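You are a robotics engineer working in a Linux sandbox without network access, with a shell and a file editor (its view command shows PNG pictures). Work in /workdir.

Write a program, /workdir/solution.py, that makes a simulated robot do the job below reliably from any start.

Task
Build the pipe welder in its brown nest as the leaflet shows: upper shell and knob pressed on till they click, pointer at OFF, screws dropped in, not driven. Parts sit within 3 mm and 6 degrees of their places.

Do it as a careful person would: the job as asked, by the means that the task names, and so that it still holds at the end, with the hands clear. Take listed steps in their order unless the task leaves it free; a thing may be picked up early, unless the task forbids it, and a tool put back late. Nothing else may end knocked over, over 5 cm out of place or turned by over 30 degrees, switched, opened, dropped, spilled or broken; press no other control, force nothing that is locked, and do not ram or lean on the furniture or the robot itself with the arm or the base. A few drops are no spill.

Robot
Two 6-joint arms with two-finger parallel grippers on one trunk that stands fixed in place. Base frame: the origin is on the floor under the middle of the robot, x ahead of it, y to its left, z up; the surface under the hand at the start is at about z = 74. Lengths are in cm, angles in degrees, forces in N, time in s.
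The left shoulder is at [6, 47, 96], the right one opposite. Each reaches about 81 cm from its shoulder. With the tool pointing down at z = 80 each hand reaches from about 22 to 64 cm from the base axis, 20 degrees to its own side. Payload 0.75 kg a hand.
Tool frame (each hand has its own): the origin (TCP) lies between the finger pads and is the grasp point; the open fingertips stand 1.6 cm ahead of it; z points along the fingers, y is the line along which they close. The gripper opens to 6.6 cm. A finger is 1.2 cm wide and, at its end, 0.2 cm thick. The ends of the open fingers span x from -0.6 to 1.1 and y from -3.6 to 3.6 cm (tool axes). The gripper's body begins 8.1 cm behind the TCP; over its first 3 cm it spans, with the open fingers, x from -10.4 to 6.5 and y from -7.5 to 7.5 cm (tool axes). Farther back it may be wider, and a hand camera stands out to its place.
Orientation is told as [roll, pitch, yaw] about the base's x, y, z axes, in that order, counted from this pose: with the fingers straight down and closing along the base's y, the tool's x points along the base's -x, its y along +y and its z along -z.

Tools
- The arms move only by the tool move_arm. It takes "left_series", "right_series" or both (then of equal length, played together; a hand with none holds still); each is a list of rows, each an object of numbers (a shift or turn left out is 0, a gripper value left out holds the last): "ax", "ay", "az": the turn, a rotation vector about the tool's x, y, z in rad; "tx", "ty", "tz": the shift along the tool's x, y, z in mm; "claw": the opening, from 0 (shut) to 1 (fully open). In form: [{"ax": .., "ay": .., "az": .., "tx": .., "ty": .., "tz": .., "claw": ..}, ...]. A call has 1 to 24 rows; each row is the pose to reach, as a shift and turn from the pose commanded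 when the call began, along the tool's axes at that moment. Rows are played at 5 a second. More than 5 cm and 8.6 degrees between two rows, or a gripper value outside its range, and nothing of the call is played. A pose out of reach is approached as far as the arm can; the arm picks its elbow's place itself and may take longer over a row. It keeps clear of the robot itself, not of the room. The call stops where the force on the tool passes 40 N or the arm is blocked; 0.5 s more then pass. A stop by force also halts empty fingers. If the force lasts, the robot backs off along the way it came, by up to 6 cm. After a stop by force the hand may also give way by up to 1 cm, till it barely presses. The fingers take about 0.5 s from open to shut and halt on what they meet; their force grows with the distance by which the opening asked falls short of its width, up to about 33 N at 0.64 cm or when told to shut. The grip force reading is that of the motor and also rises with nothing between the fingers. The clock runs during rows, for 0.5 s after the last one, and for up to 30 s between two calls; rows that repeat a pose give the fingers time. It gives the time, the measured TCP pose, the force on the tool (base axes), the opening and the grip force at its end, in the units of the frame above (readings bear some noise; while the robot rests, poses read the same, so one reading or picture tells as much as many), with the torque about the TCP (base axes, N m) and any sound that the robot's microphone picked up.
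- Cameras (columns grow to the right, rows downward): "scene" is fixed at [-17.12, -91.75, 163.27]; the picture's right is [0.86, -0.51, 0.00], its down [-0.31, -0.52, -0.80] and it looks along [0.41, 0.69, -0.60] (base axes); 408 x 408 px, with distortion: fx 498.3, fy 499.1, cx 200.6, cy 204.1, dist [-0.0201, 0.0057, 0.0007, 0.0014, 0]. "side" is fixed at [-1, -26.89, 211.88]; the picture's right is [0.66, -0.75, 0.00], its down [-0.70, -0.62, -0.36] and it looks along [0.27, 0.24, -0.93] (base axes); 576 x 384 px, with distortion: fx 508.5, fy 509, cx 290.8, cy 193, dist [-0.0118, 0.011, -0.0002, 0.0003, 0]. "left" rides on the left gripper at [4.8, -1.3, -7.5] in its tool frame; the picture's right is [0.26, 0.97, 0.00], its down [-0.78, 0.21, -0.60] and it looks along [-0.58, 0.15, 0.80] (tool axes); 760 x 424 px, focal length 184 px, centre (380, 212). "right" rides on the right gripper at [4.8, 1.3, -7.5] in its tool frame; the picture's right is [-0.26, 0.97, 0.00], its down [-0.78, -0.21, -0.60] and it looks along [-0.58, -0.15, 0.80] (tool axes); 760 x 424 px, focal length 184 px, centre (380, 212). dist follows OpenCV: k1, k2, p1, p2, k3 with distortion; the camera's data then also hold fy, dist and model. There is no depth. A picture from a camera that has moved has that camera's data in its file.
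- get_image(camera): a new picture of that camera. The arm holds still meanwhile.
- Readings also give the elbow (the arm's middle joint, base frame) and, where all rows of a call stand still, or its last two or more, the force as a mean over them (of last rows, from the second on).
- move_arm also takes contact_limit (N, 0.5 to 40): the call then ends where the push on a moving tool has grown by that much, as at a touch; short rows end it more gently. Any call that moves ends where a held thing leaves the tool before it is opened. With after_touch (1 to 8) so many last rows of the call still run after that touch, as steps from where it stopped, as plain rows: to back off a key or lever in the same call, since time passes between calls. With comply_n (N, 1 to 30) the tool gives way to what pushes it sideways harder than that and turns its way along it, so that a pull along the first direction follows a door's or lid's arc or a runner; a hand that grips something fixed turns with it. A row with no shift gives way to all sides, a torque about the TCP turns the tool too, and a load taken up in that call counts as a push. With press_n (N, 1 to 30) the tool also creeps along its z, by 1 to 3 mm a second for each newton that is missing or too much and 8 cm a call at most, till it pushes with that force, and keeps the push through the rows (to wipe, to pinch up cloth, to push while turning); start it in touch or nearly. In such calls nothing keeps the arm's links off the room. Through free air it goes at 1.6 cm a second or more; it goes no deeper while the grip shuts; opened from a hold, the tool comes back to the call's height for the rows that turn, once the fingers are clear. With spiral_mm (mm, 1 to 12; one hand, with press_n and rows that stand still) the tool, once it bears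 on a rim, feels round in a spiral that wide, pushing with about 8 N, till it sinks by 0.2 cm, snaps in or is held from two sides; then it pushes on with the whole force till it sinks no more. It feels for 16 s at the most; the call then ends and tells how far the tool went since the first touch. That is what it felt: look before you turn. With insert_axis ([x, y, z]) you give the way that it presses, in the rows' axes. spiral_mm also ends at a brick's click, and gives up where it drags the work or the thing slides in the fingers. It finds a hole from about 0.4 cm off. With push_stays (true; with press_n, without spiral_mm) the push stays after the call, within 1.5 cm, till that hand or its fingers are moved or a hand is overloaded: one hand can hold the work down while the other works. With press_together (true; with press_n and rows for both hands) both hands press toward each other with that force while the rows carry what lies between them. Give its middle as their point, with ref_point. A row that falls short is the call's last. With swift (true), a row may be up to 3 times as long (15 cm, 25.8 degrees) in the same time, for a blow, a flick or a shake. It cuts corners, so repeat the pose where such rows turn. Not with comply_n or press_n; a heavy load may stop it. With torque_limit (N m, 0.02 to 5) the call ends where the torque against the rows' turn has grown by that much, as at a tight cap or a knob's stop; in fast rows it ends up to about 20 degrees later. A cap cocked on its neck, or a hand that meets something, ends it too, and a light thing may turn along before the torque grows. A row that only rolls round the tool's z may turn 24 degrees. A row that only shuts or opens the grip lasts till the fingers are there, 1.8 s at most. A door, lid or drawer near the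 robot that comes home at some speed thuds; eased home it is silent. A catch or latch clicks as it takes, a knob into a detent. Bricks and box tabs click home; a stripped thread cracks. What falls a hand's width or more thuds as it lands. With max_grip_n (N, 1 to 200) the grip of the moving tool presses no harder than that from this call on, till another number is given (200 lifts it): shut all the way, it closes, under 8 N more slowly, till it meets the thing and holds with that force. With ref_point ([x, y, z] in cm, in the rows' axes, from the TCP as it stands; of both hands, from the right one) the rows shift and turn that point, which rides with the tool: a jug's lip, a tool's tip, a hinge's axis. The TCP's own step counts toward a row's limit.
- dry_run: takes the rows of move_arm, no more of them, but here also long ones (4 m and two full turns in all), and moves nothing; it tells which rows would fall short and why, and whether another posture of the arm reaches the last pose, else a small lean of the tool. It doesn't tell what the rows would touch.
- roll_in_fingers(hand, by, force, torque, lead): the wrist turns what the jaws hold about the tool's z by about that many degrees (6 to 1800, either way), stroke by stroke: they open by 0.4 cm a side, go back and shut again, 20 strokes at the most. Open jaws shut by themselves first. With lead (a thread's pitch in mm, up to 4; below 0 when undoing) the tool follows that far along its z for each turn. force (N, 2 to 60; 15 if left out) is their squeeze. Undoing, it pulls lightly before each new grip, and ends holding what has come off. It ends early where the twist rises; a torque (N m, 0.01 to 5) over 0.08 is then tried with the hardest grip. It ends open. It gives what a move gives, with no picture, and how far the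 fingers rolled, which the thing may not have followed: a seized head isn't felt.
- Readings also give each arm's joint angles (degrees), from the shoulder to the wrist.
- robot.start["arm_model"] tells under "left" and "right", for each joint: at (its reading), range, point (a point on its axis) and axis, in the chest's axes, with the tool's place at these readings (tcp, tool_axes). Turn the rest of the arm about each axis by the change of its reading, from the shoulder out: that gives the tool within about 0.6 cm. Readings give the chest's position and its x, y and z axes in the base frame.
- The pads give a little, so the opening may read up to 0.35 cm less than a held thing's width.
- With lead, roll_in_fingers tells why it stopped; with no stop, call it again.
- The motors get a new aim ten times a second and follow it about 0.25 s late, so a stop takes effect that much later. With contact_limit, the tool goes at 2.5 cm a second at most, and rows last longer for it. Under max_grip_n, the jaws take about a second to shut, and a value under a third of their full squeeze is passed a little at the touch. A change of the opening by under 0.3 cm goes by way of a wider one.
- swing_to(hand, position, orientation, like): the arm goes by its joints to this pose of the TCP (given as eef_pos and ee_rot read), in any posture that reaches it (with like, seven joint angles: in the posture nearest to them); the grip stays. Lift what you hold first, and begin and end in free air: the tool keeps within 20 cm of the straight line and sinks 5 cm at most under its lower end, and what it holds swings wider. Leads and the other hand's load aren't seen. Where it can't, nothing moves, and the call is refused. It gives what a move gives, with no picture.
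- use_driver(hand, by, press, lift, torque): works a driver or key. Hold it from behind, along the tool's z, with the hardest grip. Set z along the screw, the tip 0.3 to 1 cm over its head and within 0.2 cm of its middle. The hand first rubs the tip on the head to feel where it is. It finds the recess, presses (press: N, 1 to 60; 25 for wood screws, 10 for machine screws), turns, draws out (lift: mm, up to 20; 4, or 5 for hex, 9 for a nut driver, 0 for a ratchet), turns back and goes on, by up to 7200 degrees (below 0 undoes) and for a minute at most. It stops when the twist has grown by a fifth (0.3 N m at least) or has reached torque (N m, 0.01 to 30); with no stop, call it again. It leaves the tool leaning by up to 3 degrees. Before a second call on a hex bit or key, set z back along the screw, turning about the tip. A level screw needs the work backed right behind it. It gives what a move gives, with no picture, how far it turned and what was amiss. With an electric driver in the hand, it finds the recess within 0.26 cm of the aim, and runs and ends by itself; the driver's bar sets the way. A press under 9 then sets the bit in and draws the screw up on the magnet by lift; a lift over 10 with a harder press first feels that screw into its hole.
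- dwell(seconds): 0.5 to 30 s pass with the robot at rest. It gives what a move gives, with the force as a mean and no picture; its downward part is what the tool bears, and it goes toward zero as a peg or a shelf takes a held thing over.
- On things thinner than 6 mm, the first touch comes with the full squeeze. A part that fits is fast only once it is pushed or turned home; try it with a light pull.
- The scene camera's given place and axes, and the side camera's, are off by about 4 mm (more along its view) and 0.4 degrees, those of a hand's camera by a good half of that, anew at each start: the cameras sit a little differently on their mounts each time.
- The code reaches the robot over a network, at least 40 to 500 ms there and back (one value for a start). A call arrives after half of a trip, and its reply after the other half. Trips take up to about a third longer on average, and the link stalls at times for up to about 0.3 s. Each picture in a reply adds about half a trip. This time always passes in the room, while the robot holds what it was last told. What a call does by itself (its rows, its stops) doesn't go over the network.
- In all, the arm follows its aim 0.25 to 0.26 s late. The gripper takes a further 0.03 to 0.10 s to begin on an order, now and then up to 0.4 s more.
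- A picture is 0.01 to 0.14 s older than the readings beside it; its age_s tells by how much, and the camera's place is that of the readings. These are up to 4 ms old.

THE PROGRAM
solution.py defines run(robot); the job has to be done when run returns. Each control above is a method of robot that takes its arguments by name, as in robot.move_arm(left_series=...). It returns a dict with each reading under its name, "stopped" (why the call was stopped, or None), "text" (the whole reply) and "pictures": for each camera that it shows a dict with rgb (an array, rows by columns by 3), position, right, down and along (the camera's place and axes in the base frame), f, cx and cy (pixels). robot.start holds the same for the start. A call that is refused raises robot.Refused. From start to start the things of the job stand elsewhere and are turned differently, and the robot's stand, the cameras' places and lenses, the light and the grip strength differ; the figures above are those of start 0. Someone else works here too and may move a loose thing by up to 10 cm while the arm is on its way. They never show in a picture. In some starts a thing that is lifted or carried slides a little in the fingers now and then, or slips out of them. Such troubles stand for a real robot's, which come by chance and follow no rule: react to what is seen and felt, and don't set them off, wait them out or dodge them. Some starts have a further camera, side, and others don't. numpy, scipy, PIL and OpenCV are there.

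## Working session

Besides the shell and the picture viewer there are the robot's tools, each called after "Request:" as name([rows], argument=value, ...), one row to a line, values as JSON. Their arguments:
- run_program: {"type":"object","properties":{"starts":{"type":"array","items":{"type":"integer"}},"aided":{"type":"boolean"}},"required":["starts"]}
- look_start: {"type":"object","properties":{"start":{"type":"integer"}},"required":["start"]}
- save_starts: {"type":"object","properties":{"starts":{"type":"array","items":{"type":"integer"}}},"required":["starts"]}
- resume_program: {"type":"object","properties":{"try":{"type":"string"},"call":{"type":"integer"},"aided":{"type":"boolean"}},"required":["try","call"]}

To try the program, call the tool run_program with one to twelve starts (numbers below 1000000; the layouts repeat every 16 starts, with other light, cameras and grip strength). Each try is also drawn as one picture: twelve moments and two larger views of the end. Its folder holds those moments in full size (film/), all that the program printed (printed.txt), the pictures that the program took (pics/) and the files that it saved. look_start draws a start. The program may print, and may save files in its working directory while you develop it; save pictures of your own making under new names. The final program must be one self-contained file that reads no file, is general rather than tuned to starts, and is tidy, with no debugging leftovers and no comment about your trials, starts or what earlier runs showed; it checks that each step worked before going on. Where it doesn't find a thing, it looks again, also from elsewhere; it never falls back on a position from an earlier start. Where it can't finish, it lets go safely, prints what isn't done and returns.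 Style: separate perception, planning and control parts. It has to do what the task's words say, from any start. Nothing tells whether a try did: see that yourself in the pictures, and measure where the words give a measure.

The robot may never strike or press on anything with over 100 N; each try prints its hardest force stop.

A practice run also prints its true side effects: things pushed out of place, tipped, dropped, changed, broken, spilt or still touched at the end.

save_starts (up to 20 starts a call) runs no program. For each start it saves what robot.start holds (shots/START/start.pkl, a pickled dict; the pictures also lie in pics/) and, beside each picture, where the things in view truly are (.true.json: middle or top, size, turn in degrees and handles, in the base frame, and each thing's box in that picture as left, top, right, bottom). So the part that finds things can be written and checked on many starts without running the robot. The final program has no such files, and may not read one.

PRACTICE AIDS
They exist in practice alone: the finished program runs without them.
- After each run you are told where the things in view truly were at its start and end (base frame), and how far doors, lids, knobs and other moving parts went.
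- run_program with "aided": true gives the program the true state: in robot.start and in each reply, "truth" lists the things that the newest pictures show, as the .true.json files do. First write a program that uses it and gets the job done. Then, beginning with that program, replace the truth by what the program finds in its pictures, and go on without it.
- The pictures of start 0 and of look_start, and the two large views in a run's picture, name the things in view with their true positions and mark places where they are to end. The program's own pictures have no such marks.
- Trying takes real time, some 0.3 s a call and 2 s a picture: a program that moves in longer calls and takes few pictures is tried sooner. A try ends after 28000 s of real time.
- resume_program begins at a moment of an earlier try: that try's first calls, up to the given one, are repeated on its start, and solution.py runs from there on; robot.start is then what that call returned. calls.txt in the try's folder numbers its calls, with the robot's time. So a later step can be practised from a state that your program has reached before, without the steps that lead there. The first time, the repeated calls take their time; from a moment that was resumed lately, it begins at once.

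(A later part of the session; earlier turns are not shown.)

View /workdir/v/a.png

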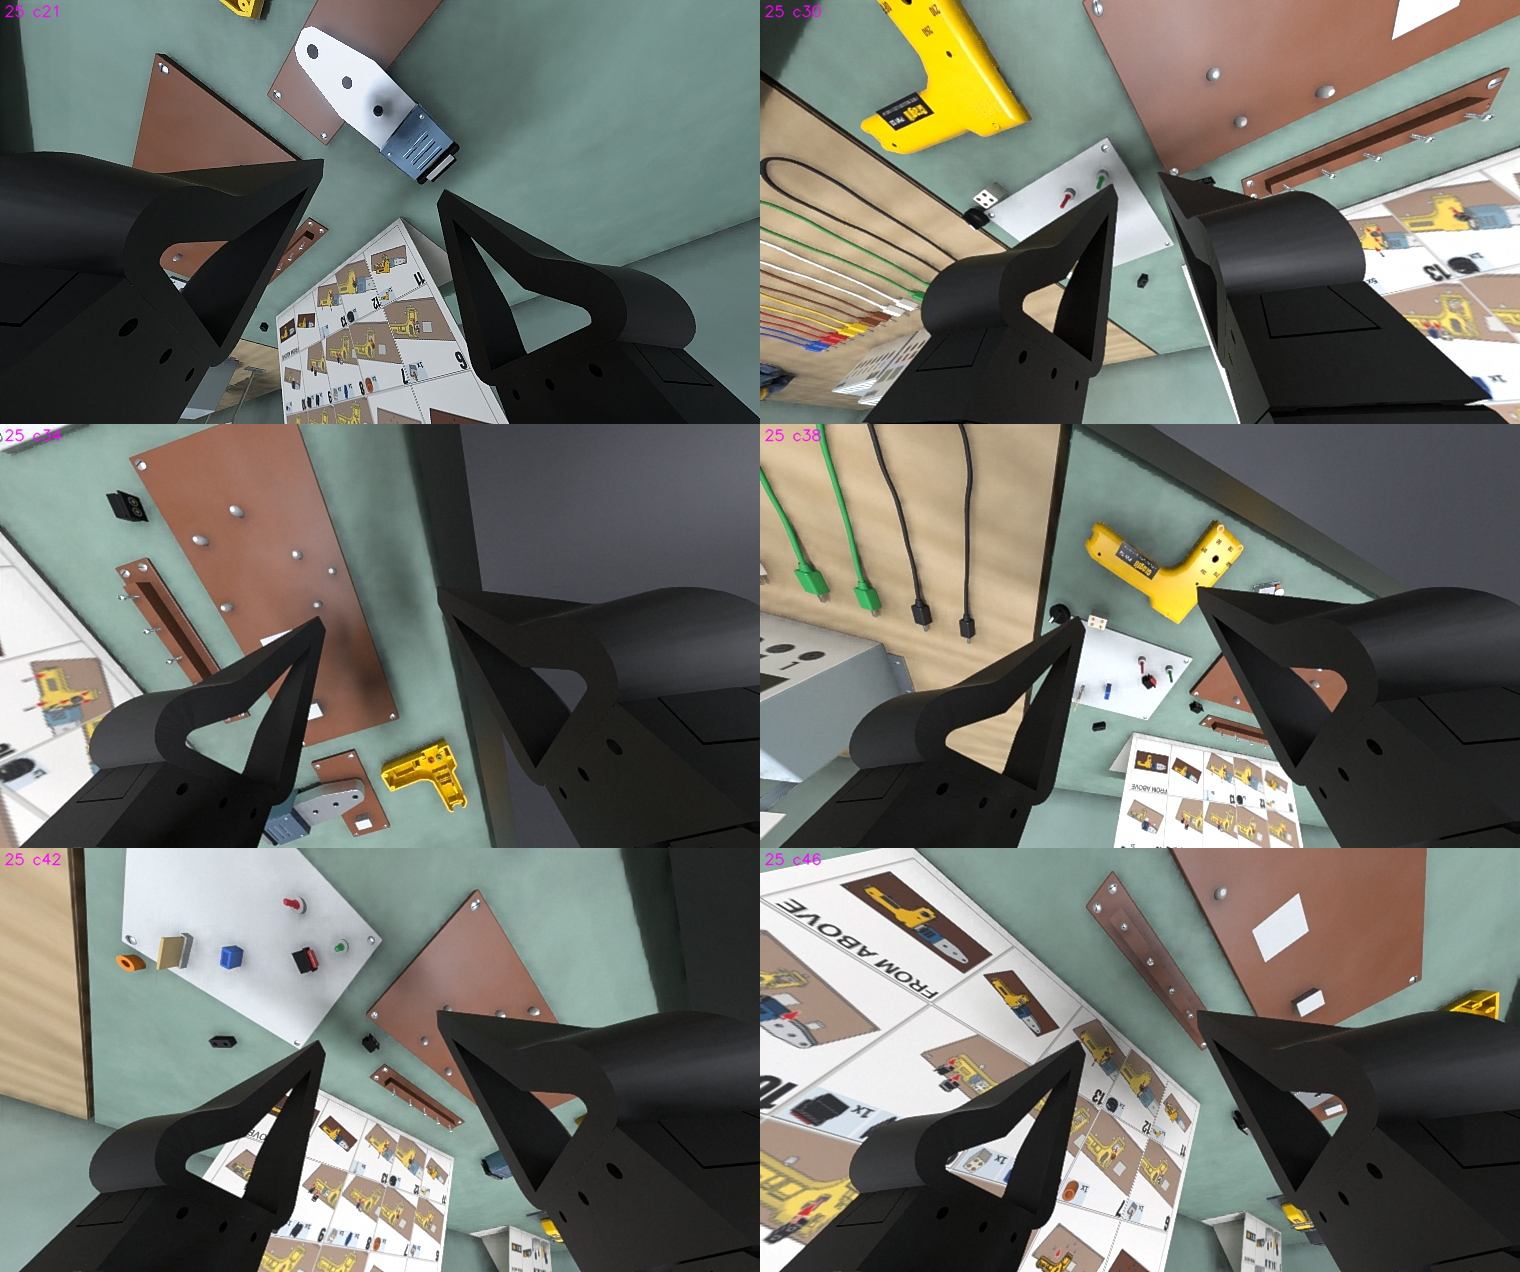

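```bash
cd /workdir; wc -l src/*; cat dev/lib.py; cat dev/sol_full.py
```

```text
   227 src/a_geometry.py
   263 src/b_shapes.py
   264 src/c_vision.py
   118 src/d_scene.py
    47 src/da_station.py
   253 src/db_evidence.py
    97 src/dc_screw.py
   132 src/e_kinematics.py
    66 src/f_eye.py
   195 src/g_arm.py
   267 src/h_plan.py
   194 src/i_look.py
   392 src/j_work.py
    14 src/k_run.py
  2529 total
"""exec all src modules into one namespace"""
import os
os.environ.setdefault('OPENBLAS_NUM_THREADS','1')
import re,glob,pickle,sys,time,json
for _f in sorted(glob.glob(os.environ.get('SRC','/workdir/src')+'/*.py')): exec(compile(open(_f).read(),_f,'exec'),globals())
np.set_printoptions(precision=3,suppress=True,linewidth=200)
def tile(ims,w):
    ims=list(ims)
    while len(ims)%w: ims.append(ims[0]*0)
    return np.vstack([np.hstack(ims[i:i+w]) for i in range(0,len(ims),w)])
def label(im,t,y=16): return cv2.putText(np.ascontiguousarray(im),str(t),(4,y),0,.5,(255,0,255),1,cv2.LINE_AA)
def save(im,f='a'): cv2.imwrite(f'/workdir/v/{f}.png',np.ascontiguousarray(im[...,::-1]))
def Kmat(v): return np.array([[v.focal[0],0,v.centre[0]],[0,v.focal[1],v.centre[1]],[0,0,1]])
def ortho(v,frame,x0,x1,y0,y1,z,S,grid=True):
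    """plane z of frame; image right = +x, up = +y"""
    o=apply(frame,[x0,y1,z]); H=Kmat(v)@v.camera[:3,:3].T@np.c_[frame[:3,0]/S,-frame[:3,1]/S,o-v.eye]
    im=cv2.warpPerspective(v.rgb,H,(int((x1-x0)*S),int((y1-y0)*S)),flags=cv2.INTER_CUBIC|cv2.WARP_INVERSE_MAP)
    return gridded(im,x0,x1,y0,y1,S) if grid else im
def gridded(im,x0,x1,y0,y1,S):
    im=np.ascontiguousarray(im)
    for x in range(int(np.ceil(x0)),int(x1)+1):
        cv2.putText(im,str(x),(int((x-x0)*S)-5,12),0,.4,(255,0,255),1)
        for y in range(int(np.ceil(y0)),int(y1)+1): cv2.drawMarker(im,(int(round((x-x0)*S)),int(round((y1-y)*S))),(0,0,255),0,5)
    for y in range(int(np.ceil(y0)),int(y1)+1): cv2.putText(im,str(y),(0,int((y1-y)*S)+4),0,.4,(255,0,255),1)
    return im
def crop(v,c,half,n,pts=(),gamma=1.0):
    """virtual camera aimed at c; pts = list of (world points, colour)"""
    a=np.asarray(c)-v.eye; D=length(a); a=a/D; r=unit(-v.camera[:3,0]+a*(a@v.camera[:3,0])); d=np.cross(a,r); f=n/2*D/half
    K=np.array([[f,0,n/2],[0,f,n/2],[0,0,1]]); B=np.c_[r,d,a]
    im=cv2.warpPerspective(v.rgb,Kmat(v)@v.camera[:3,:3].T@B@np.linalg.inv(K),(n,n),flags=cv2.INTER_CUBIC|cv2.WARP_INVERSE_MAP)
    if gamma!=1: im=(255*(im/255.)**gamma).astype(np.uint8)
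    for P,col in pts:
        if not len(P): continue
        u=(np.asarray(P)-v.eye)@B@K.T; u=u[:,:2]/u[:,2:]
        for x,y in u:
            if 0<=x<n and 0<=y<n: cv2.circle(im,(int(x*16),int(y*16)),12,col,-1,cv2.LINE_AA,4)
    return im
def edgepts(v,solid,place,others=None,spacing=1.5): return apply(place,Outline(v,solid,place,others,spacing).points)
def overlay(v,items,s=2):
    im=cv2.resize(v.rgb,None,fx=s,fy=s,interpolation=cv2.INTER_CUBIC)
    for P,col in items:
        if len(P):
            for x,y in (v.project(P)+.5)*s-.5:
                if abs(x)<5000 and abs(y)<5000: cv2.circle(im,(int(x*16),int(y*16)),10,col,-1,cv2.LINE_AA,4)
    return im[::-1,::-1].copy()
def truth(s):
    T={}
    for f in glob.glob(f'/workdir/shots/{s%16}/pics/*.true.json'):
        for t in json.load(open(f))['things']: T[t['name']]=t
    return T
def goff(s): return np.array(truth(s)['mica shield']['centre'])-[58.4,-33,76]
def startof(s): return pickle.load(open(f'/workdir/shots/{s}/start.pkl','rb'))
def rot_rpy(rpy): return Rotation.from_euler('xyz',rpy,degrees=True).as_matrix()@np.diag([-1.,1,-1])
def tool_of(r,h): return pose(r[h+'_eef_pos'],rot_rpy(r[h+'_ee_rot']))
def data012(s): return pickle.load(open(f'/workdir/runs/012_start{s}/data.pkl','rb'))
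def zoom(im,x0,x1,y0,y1,S,gamma=1.,step=10):
    """raw pixel crop with tick labels"""
    c=cv2.resize(im[y0:y1,x0:x1],None,fx=S,fy=S,interpolation=cv2.INTER_CUBIC)
    c=np.ascontiguousarray((255*(c/255.)**gamma).astype(np.uint8))
    for x in range(-(-x0//step)*step,x1,step):
        cv2.putText(c,str(x),(int((x-x0+.5)*S)-10,10),0,.35,(255,0,255),1)
        for y in range(-(-y0//step)*step,y1,step): cv2.circle(c,(int((x-x0+.5)*S),int((y-y0+.5)*S)),1,(255,0,255),-1)
    for y in range(-(-y0//step)*step,y1,step): cv2.putText(c,str(y),(0,int((y-y0+.5)*S)+4),0,.35,(255,0,255),1)
    return c
def mask_fingers(v,cam,gap,grow=3):
    t=View({'rgb':v.rgb,'f':v.focal[0],'cx':380,'cy':212,'right':[1,0,0],'down':[0,1,0],'along':[0,0,1],'position':[0,0,0]},cam)
    m=np.zeros(v.rgb.shape[:2],np.uint8)
    for q in t.project(fingers(gap).faces): cv2.fillConvexPoly(m,np.rint(q*8).astype(np.int32),1,8,3)
    m[362:]=1; v.hidden=cv2.dilate(m,np.ones((2*grow+1,2*grow+1),np.uint8))
def handeye(shots,h):
    """shots = [(pic,reading)] -> nominal, corrected camera-in-tool"""
    from fitter import Group,bundle
    cam=[inverse(tool_of(r,h))@View(p).camera for p,r in shots]
    c=pose(np.median([k[:3,3] for k in cam],0),nearest_rotation(sum(k[:3,:3] for k in cam))); items=[]
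    for p,r in shots:
        gap=round(r[h+'_finger_gap'],2)
        if gap<.5: continue
        v=View(p,shifted(c,-c[:3,3])); v.hidden[335:]=1; items.append((v,gap))
    g=Group(pose(),belief([.2,.2,.45],.15,c),items)
    bundle(lambda P,a:fingers(a).at(*-c[:3,3]),{},[],[g],(25,18,12,8,4,2),6.,rim=True,verbose=False)
    return c,inverse(g.place@pose(-c[:3,3]))@shifted(c,-c[:3,3])
def station_pose(s): return flat_pose(*(goff(s)+[44.2,2,74]),-90)
def views(s,name=None):
    T,res=pickle.load(open(f'/tmp/views{s}.pkl','rb')); return [v for n,h,v in res if name is None or n.startswith(name)]
def showfit(v,fit,s=1):
    p=apply(fit.place,fit.outline.points); return label(overlay(v,[(p[fit.weights<.4],(255,0,0)),(p[fit.weights>=.4],(0,0,255))],s),'%.2f %d'%(fit.support,fit.count))
def best_views(V,c,n,maxd=30,elev=(0,90)):
    L=[]
    for v in V:
        d=np.asarray(c)-v.eye; e=np.degrees(np.arcsin(-unit(d)[2]))
        if v.local(c)[2]>2 and v.usable(v.project(c)+np.array([[0,0],[12,0],[-12,0],[0,12],[0,-12]])).all() and length(d)<maxd and elev[0]<=e<=elev[1]: L.append((length(d)*unit(v.local(c))[2],v))
    L.sort(key=lambda x:x[0]); return [v for _,v in L[:n]]
def scan_truth(s):
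    T=pickle.load(open(f'/tmp/views{s}.pkl','rb'))[0]; return T if isinstance(T,dict) else {t['name']:t for t in T}
def part_pose(s,name):
    t=truth(s)[name]; return flat_pose(t['centre'][0],t['centre'][1],t['foot_top_z'][0],t['yaw'])
def median_ortho(V,F,x0,x1,y0,y1,z,S,minel=40):
    acc=0;W=0
    xs,ys=np.meshgrid(x0+np.arange(int((x1-x0)*S))/S,y1-np.arange(int((y1-y0)*S))/S); P=apply(F,np.stack([xs,ys,0*xs+z],-1))
    for v in V:
        px=v.project(P); d=P-v.eye; D=np.linalg.norm(d,axis=-1); el=-d[...,2]/D
        w=(v.usable(px)&(v.local(P)[...,2]>1))*(el**2/D*10)**8
        im=cv2.remap(v.rgb,px.astype(np.float32),None,cv2.INTER_CUBIC).astype(float); acc=acc+im*w[...,None]; W=W+w
    return gridded((acc/np.maximum(W,1e-30)[...,None]).clip(0,255).astype(np.uint8),x0,x1,y0,y1,S)
def true_place(t,name):
    """pose from a truth entry (tilt direction unknown -> flat)"""
    k=KINDS[name]; p=flat_pose(*t['centre'],t['yaw'])
    return p@pose([0,0,-t['size'][2]/2])
def true_scene(s):
    sc=Scene(station_pose(s)); T=truth(s)
    for n in KINDS:
        if n in T and KINDS[n].home is None: sc.places[n]=true_place(T[n],n)
    if 'leaflet' in T: t=T['leaflet']; sc.leaflet=flat_pose(*t['centre'][:2],74,t['yaw'])@pose([0,-9.65,0])
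    return sc
class FakeRobot:
    def __init__(s,k): s.start=startof(k)
LOG={'f':None,'n':0,'robot':None,'pics':True}
def _fmt(a):
    if isinstance(a,np.ndarray):
        if a.shape==(6,): return '[%s|%s]'%(' '.join('%.1f'%(10*x) for x in a[:3]),' '.join('%.1f'%np.degrees(x) for x in a[3:]))
        return '['+' '.join('%.2f'%x for x in a.ravel())+']'
    return '%.2f'%a if isinstance(a,float) else str(a)
def state(L): return "(%.1f %.1f %.1f F%.0f)" % (*(10 * about_z(np.pi / 2) @ (-L.miss() - L.kind.entry * UP)), L.arm.force[2])
class _P(pickle.Pickler):
    def persistent_id(s,o): return 'robot' if isinstance(o,(Spy,Replay)) else None
class _U(pickle.Unpickler):
    def persistent_load(s,p): return s.robot
def load_snapshot(f,robot):
    u=_U(open(f,'rb')); u.robot=robot; return u.load()
def note(*a,view=None,fit=None,screw=None,snapshot=None):
    if LOG['f'] is None: LOG['f']=open('log.txt','w')
    tag=''; im=None
    if snapshot is not None and LOG.get('record'):
        os.makedirs('snaps',exist_ok=True); _P(open('snaps/%04d.pkl'%LOG.get('calls',0),'wb')).dump(snapshot)
    if fit is not None and fit.count and LOG['pics']: im=fitpics(fit)[-1]
    if screw is not None and LOG['pics']:
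        S=screw; im=crop(S.views[-1],apply(S.place,[0,0,1.1]),2.0,360,[([apply(S.place,S.HEAD)+S.head@S.axes,S.place[:3,3]+S.end@S.axes],(255,0,0))],.8)
    if im is not None:
        LOG['n']+=1; tag='#%d'%LOG['n']; os.makedirs('fits',exist_ok=True); cv2.imwrite('fits/%03d.jpg'%LOG['n'],label(im,tag+' '+' '.join(map(_fmt,a[:3])))[...,::-1])
    print('%d c%d'%(LOG.get('clock',0),LOG.get('calls',0)),*map(_fmt,a),tag,file=LOG['f'],flush=True)
class Spy:
    """robot wrapper that keeps the clock and the truth, and records the replies"""
    def __init__(s,r): s.r=r; s.start=r.start; s.Refused=r.Refused; s.truth={}; s.all=[]; s.rec=open('replies.pkl','wb'); pickle.dump(('start',{},dict(r.start)),s.rec); LOG['record']=True
    def __getattr__(s,k):
        f=getattr(s.r,k)
        def g(*a,**kw):
            try: o=f(*a,**kw)
            except s.Refused as e:
                note('REFUSED',k,str(e)[:200]); pickle.dump((k,kw,None),s.rec); raise
            pickle.dump((k,kw,dict(o)),s.rec); s.rec.flush(); digest(s,o)
            return o
        return g
def digest(s,o):
    LOG['calls']=LOG.get('calls',0)+1; LOG['clock']=o.get('clock',LOG.get('clock',0))
    if o.get('truth'):
        t=o['truth']; s.all=t['things'] if isinstance(t,dict) else t; s.truth={x['name']:x for x in s.all}
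    if o.get('stopped'): note('STOPPED',o['stopped'][:110])
    if o.get('heard'): note('SOUND',o['heard'])
def replies(run):
    f=open('/workdir/runs/%s/replies.pkl'%run,'rb')
    while True:
        try: yield pickle.load(f)
        except (EOFError,pickle.UnpicklingError): return
class Replay:
    """plays a run's recorded replies from a call on"""
    class Refused(Exception): pass
    def __init__(s,run,call=0):
        s.it=replies(run); s.start=next(s.it)[2]; s.truth={}; s.all=[]; n=0
        while n<call: n+=next(s.it)[2] is not None
        LOG['calls']=call
    def __getattr__(s,k):
        if k.startswith('_'): raise AttributeError(k)
        def g(*a,**kw):
            kk,_,o=next(s.it)
            if kk!=k: raise SystemExit('replay diverged at %d: %s for %s'%(LOG['calls'],k,kk))
            if o is None: raise s.Refused()
            digest(s,o); return o
        return g
def restore(run,call):
    R=Replay(run,call); w,name=load_snapshot('/workdir/runs/%s/snaps/%04d.pkl'%(run,call),R); return R,w,name
def said(arm): return ' / '.join(l for l in arm.reply['text'].split('\n') if not l.startswith(('left_','right_','clock','chest','left joints','right joints')))
def dev_robot(robot):
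    s=int(re.findall(r'start(\d+)',os.getcwd())[-1]); R=LOG['robot']=Spy(robot); dev_fill(R,s); return s,R
def dev_truth(R,sc,n,s):
    M=sc.station@inverse(station_pose(s)); seat=inverse(M)@sc.seat(n)
    t=R.truth.get(n) or (min((x for x in R.all if x['name']=='shell screw'),key=lambda x:length(x['centre']-apply(seat,KINDS[n].middle)),default=None) if n[:5]=='screw' else None)
    if t: note('TRUTH',n,apply(inverse(seat),t['centre'])-KINDS[n].middle,'yaw',round(wrap(t['yaw']-yaw_of(seat),360/KINDS[n].turns)),'tilt',t['tilt'])
def dev_fill(R,s):
    """a resumed run's start lacks pictures and arm model"""
    R.start=st=dict(R.start); st['pictures']=dict(st.get('pictures') or {})
    for h in ('left','right'):
        if h not in st['pictures']: st['pictures'][h]=R.get_image(camera=h)['pictures'][h]
    for k in ('arm_model','chest position'):
        if k not in st: st[k]=startof(s%16)[k]

def fitpics(fit,n=360,dots=True):
    o=[];k=0
    for v,ol in fit.outlines:
        if len(ol)<6: continue
        p=apply(fit.place,ol.points); w=fit.weights[k:k+len(ol)]; k+=len(ol); c=(p.min(0)+p.max(0))/2
        o.append(crop(v,c,max(2.2,length(p.max(0)-p.min(0))*.6),n,[(p[w<.4],(255,0,0)),(p[w>=.4],(0,255,255))] if dots else [],.8))
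    return o
def loadviews(f):
    o=[]
    for d in pickle.load(open(f,'rb')): v=View.__new__(View); v.__dict__=d; o.append(v)
    return o
def survey_of(s):
    """views, estimated station, map from true base frame to the program's"""
    st=pickle.load(open('/tmp/st%d.pkl'%s,'rb')); return loadviews('/tmp/sv%d.pkl'%s),st,st@inverse(station_pose(s))
import sys; sys.path.insert(0,'/workdir/dev')
import lib, traceback
from lib import *
lib.ATTEMPTS=6
class Late(BaseException): pass
def run(robot):
    s,R=dev_robot(robot); k=Lookout(R); k.prepare(); w=Worker(k); bad=[]
    inner=lib.note
    def timed(*a,**kw):
        inner(*a,**kw)
        if a[0]=='ATTEMPT' and LOG['clock']>2100: raise Late()
    lib.note=timed
    for n in KINDS:
        try: ok=w.install(n)
        except Late: bad.append('late '+n); break
        except Exception:
            note('CRASH',traceback.format_exc()); ok=False; w.upset=True
        dev_truth(R,k.scene,n,s); note('STEP',n,ok,'cpu',time.process_time())
        if not ok:
            bad.append(n)
            if n.endswith('shell') or len(bad)>2: break
    w.withdraw(); print('bad',bad)
```

```bash
cd /workdir; cat src/i_look.py src/k_run.py
```

```text
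# ======================================================================================
# The job: looking round
# ======================================================================================

CRUISE = BENCH_Z + 8.0
PARKED = {"left": flat_pose(28, 45, 100, -5) @ DOWN, "right": flat_pose(28, -45, 100, 5) @ DOWN}
OUTER_SIDE = {"left": -1, "right": 1}
ROUNDS = {"left": [(-12, -11), (-27, -11), (-42, -11), (-42, 3), (-28, 10), (-13, 8)],
          "right": [(5, -11), (20, -11), (35, -11), (35, 3), (20, 3), (4, 3), (4, 15), (19, 16), (35, 15), (31, 26)]}
LOOK_ALIKE = ["lamp keeper", "rocker switch", "mains inlet", "pointer knob"]


class Lookout:
    """Takes the hands' cameras round, and keeps the scene up to date."""

    def __init__(self, robot):
        self.robot, self.sounds = robot, []
        self.arms = [Arm(robot, side, self.sounds) for side in ("left", "right")]
        self.scene, self.active = None, None

    def use(self, arm):
        """Parks the other arm."""
        for other in self.arms:
            if other is not arm and self.active is not arm:
                self.park(other)
        self.active = arm

    def park(self, arm):
        if length((arm.tool - PARKED[arm.side])[:3, 3]) > 4:
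            arm.travel(PARKED[arm.side], cruise=CRUISE + 3)

    def look(self, arm, load=None):
        """A view from a hand's camera, placed by the station."""
        picture, view = arm.look()
        if load is None and arm.camera.mount_views < 4 and arm.gap > 1:
            arm.camera.learn_mount(picture, arm.gap)
            view = arm.camera.view(picture, arm.gap)
        view.bare = view.hidden
        if load is not None:
            view.cover(load.kind.shape.moved(view.tool @ load.held), 5)
        scene = self.scene
        others = join([BENCH_TOP.moved(scene.station)] + scene.solids([load.name] if load else []))
        fit = arm.camera.locate(view, STATION, scene.station, others)
        view.placed = fit.support > 0.4
        note("look", arm.side, "%.2f" % fit.support, fit.count, difference(arm.calibration.tool(view.joints), view.tool))
        return view

    def visit(self, arm, point, distance, slope=0.14, spun=0.0, gap=FULL_GAP):
        """A list with the view of a point from a distance; it is empty if the arm can't get there."""
        tool = Judge(self.scene.relief()).vantage(arm, point, distance, slope, spun, gap)
        if tool is None:
            return []
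        self.use(arm)
        arm.travel(tool, gap, CRUISE)
        return [self.look(arm)]

    def find_station(self):
        """Finds the station with the fixed cameras, or else with those of the hands."""
        pictures = self.robot.start["pictures"]
        fixed = [camera for camera in pictures if camera not in OUTER_SIDE]
        station, match = find_station([pictures[camera] for camera in fixed])
        if match < 0.25:
            for arm in self.arms:
                self.park(arm)
            station, match = find_station([self.robot.get_image(camera=camera)["pictures"][camera] for camera in pictures])
        if match < 0.15:
            raise Mishap("the nest isn't in sight")
        self.scene = Scene(station)

    def calibrate(self, arm):
        """Shows a hand's camera the station from several sides."""
        side = OUTER_SIDE[arm.side]
        arm.camera.learn_mount(self.robot.start["pictures"][arm.side], arm.gap)
        for attempt in range(3):
            views = []
            for x, y, distance, spun, gap in ((9, 0, 28, 0, FULL_GAP), (9, -2, 21, 50, 4), (18, 0, 18, -50, 2.5),
                                              (9, 2, 17, -100 * side, 1.5)):
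                point = apply(self.scene.station, [side * x, y - 3 * attempt, 1])
                views += self.visit(arm, point, distance, spun=spun + 20 * attempt, gap=gap)
            if sum(view.placed for view in views) >= 3:
                return views
            arm.calibration.forget()
        raise Mishap("the %s camera doesn't make out the station" % arm.side)

    def make_round(self, arm, points):
        return [view for x, y in points
                for view in self.visit(arm, apply(self.scene.station, [x, y, 1]), 21, spun=25 * OUTER_SIDE[arm.side])]

    def prepare(self):
        """Finds the station, the leaflet and the parts."""
        self.find_station()
        views = []
        for arm in self.arms:
            views += self.calibrate(arm) + self.make_round(arm, ROUNDS[arm.side][:6])
        self.scene.leaflet = find_leaflet(views, self.scene.station)
        views += self.make_round(self.arms[1], ROUNDS["right"][6:])
        self.take_stock(views, self.scene.loose())

    def take_stock(self, views, names, near=None, reach=0.0):
        found = Stock(self.scene, views, names).take(names, near, reach) if views else {}
        for name, finding in found.items():
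            note("found", name, "sc %.1f q %.2f sup %.2f" % (finding.score, finding.quality, finding.fit.support), apply(inverse(self.scene.station), apply(finding.place, KINDS[name].middle)), "yaw %.0f lean %.0f" % (yaw_of(finding.place), lean_of(finding.place)), fit=finding.fit)
            self.scene.places[name] = finding.place
        return found

    def arms_near(self, point):
        """Both arms, the handier one first."""
        return sorted(self.arms, key=lambda arm: length(point - arm.chain.shoulder) - 8 * (arm is self.active))

    def inspect(self, name):
        """Looks closely at where a part was last seen. Tells whether it is there."""
        scene, kind, point = self.scene, KINDS[name], self.scene.middle(name)
        views = []
        for arm in self.arms_near(point):
            for spun in () if views else sorted((-45, 45), key=lambda angle: abs(angle - arm.joints[5])):
                views += self.visit(arm, point, 19 if kind.big else 14, 0.3 if kind.big else 0.5, spun)
        if not views:
            return False
        stands = [scene.seat(name)] + ([] if kind.home is None else [scene.station @ kind.home])
        standing = next((self.standing(name, views, place) for place in stands
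                         if length(apply(place, kind.middle) - point) < 3), None)
        names = [other for other in LOOK_ALIKE if other in scene.loose()] if name in LOOK_ALIKE else [name]
        found = Stock(scene, views, names).assign(names, point, 0.6 * kind.radius + 1, name)
        for other, finding in found.items():
            note("close", other, "sc %.1f q %.2f sup %.2f" % (finding.score, finding.quality, finding.fit.support), difference(scene.places.get(other, pose()), finding.place), "lean %.0f" % lean_of(finding.place), fit=finding.fit)
            scene.places[other] = finding.place
        if standing and standing.support > max(0.27, 0.8 * found[name].fit.support if name in found else 0):
            scene.places[name] = standing.place
            return True
        return name in found

    def search(self, name, near):
        """Looks for a part round a point, then all over the bench. Tells whether it was found."""
        scene = self.scene
        scene.places.pop(name, None)
        if near is not None:
            x, y, _ = apply(inverse(scene.station), near)
            points = [(x, y)] + [(np.clip(x + dx, -48, 40), np.clip(y + dy, -13, 26)) for dx, dy in circle(0, 0, 8, 4)]
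            views = self.make_round(self.arms_near(near)[0], points)
            names = [other for other in scene.loose()
                     if other not in scene.places or length(scene.middle(other) - near) < 16]
            if name in self.take_stock(views, names, near, 16):
                return True
        views = [view for arm in self.arms for view in self.make_round(arm, ROUNDS[arm.side])]
        return name in self.take_stock(views, scene.loose())

    def locate(self, name, untouched):
        """Makes sure of a part's pose. Tells whether it was found."""
        scene = self.scene
        if untouched and scene.at_home(name):
            return True
        for attempt in range(3):
            if name in scene.places and self.inspect(name):
                return True
            near = scene.middle(name) if name in scene.places and attempt == 0 else None
            if attempt == 2 or not self.search(name, near):
                return False

    def measure(self, name, views, place, shift, turning, expected=None):
        """The fit of a part near a pose, give or take a shift and a turn."""
        kind = KINDS[name]
        middle = apply(place, kind.middle)
        prior = carried(belief(shift, turning), place[:3, 3] - middle)
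        reach = int(np.clip(np.max(shift) * 25, 4, 10))
        fit = Fit(views, kind.shape, place, prior, self.scene.backdrop([name], middle), (reach, max(3, reach // 2), 3, 2),
                  3.0 if kind.big else 2.0, expected)
        note("measure", name, "%.2f" % fit.support, fit.count, difference(place, fit.place), fit=fit)
        return fit

    def standing(self, name, views, place):
        """The fit of a part that should stand in its seat or its holder, but may have stuck on the way down."""
        fit = self.measure(name, views, place, [0.1, 0.1, 0.15], [2.0, 2.0, 3.0])
        stuck = max((self.measure(name, views, shifted(place, lift * UP), 0.08, 3.0) for lift in (0.4, 0.8)),
                    key=lambda found: found.support)
        return stuck if stuck.support > 1.15 * fit.support else fit

    def shows(self, name, view, place):
        """How well a view's colours bear out a part in a pose, from -1 to 1."""
        kind, scene = KINDS[name], self.scene
        ground = Relief(scene.station, [(BENCH_TOP + STATION).moved(scene.station)] + scene.solids([name]))
        middle = apply(place, kind.middle)
        explained, area = Patch(Evidence(view, ground), middle, 1.6 * kind.radius).scores(
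            kind.shape.moved(place), np.zeros((1, 3)), scene.backdrop([name], middle), 1500)
        note("shows", name, "%.2f of %.1f" % (explained[0] / max(area, 0.1), area))
        return explained[0] / max(area, 0.1)

    def find_shell(self, view):
        """Refines the place of what is built so far, by the shell that shows most. It has some play in its nest."""
        scene = self.scene
        name = "upper shell" if "upper shell" in scene.seated else "lower shell"
        fit = self.measure(name, [view], scene.places[name], [0.08, 0.08, 0.04], [0.15, 0.15, 0.7],
                           scene.seat("lower shell") @ KINDS[name].seat)
        if fit.support > 0.25:
            scene.seat_part(name, fit.place)


def run(robot):
    lookout = Lookout(robot)
    try:
        lookout.prepare()
    except Mishap as mishap:
        print("Nothing is built:", mishap)
        return
    worker, steps = Worker(lookout), list(KINDS)
    while steps and worker.install(steps[0]):
        steps.pop(0)
    worker.withdraw()
    print("Not done: " + ", ".join(steps) if steps else "The pipe welder is built.")
```

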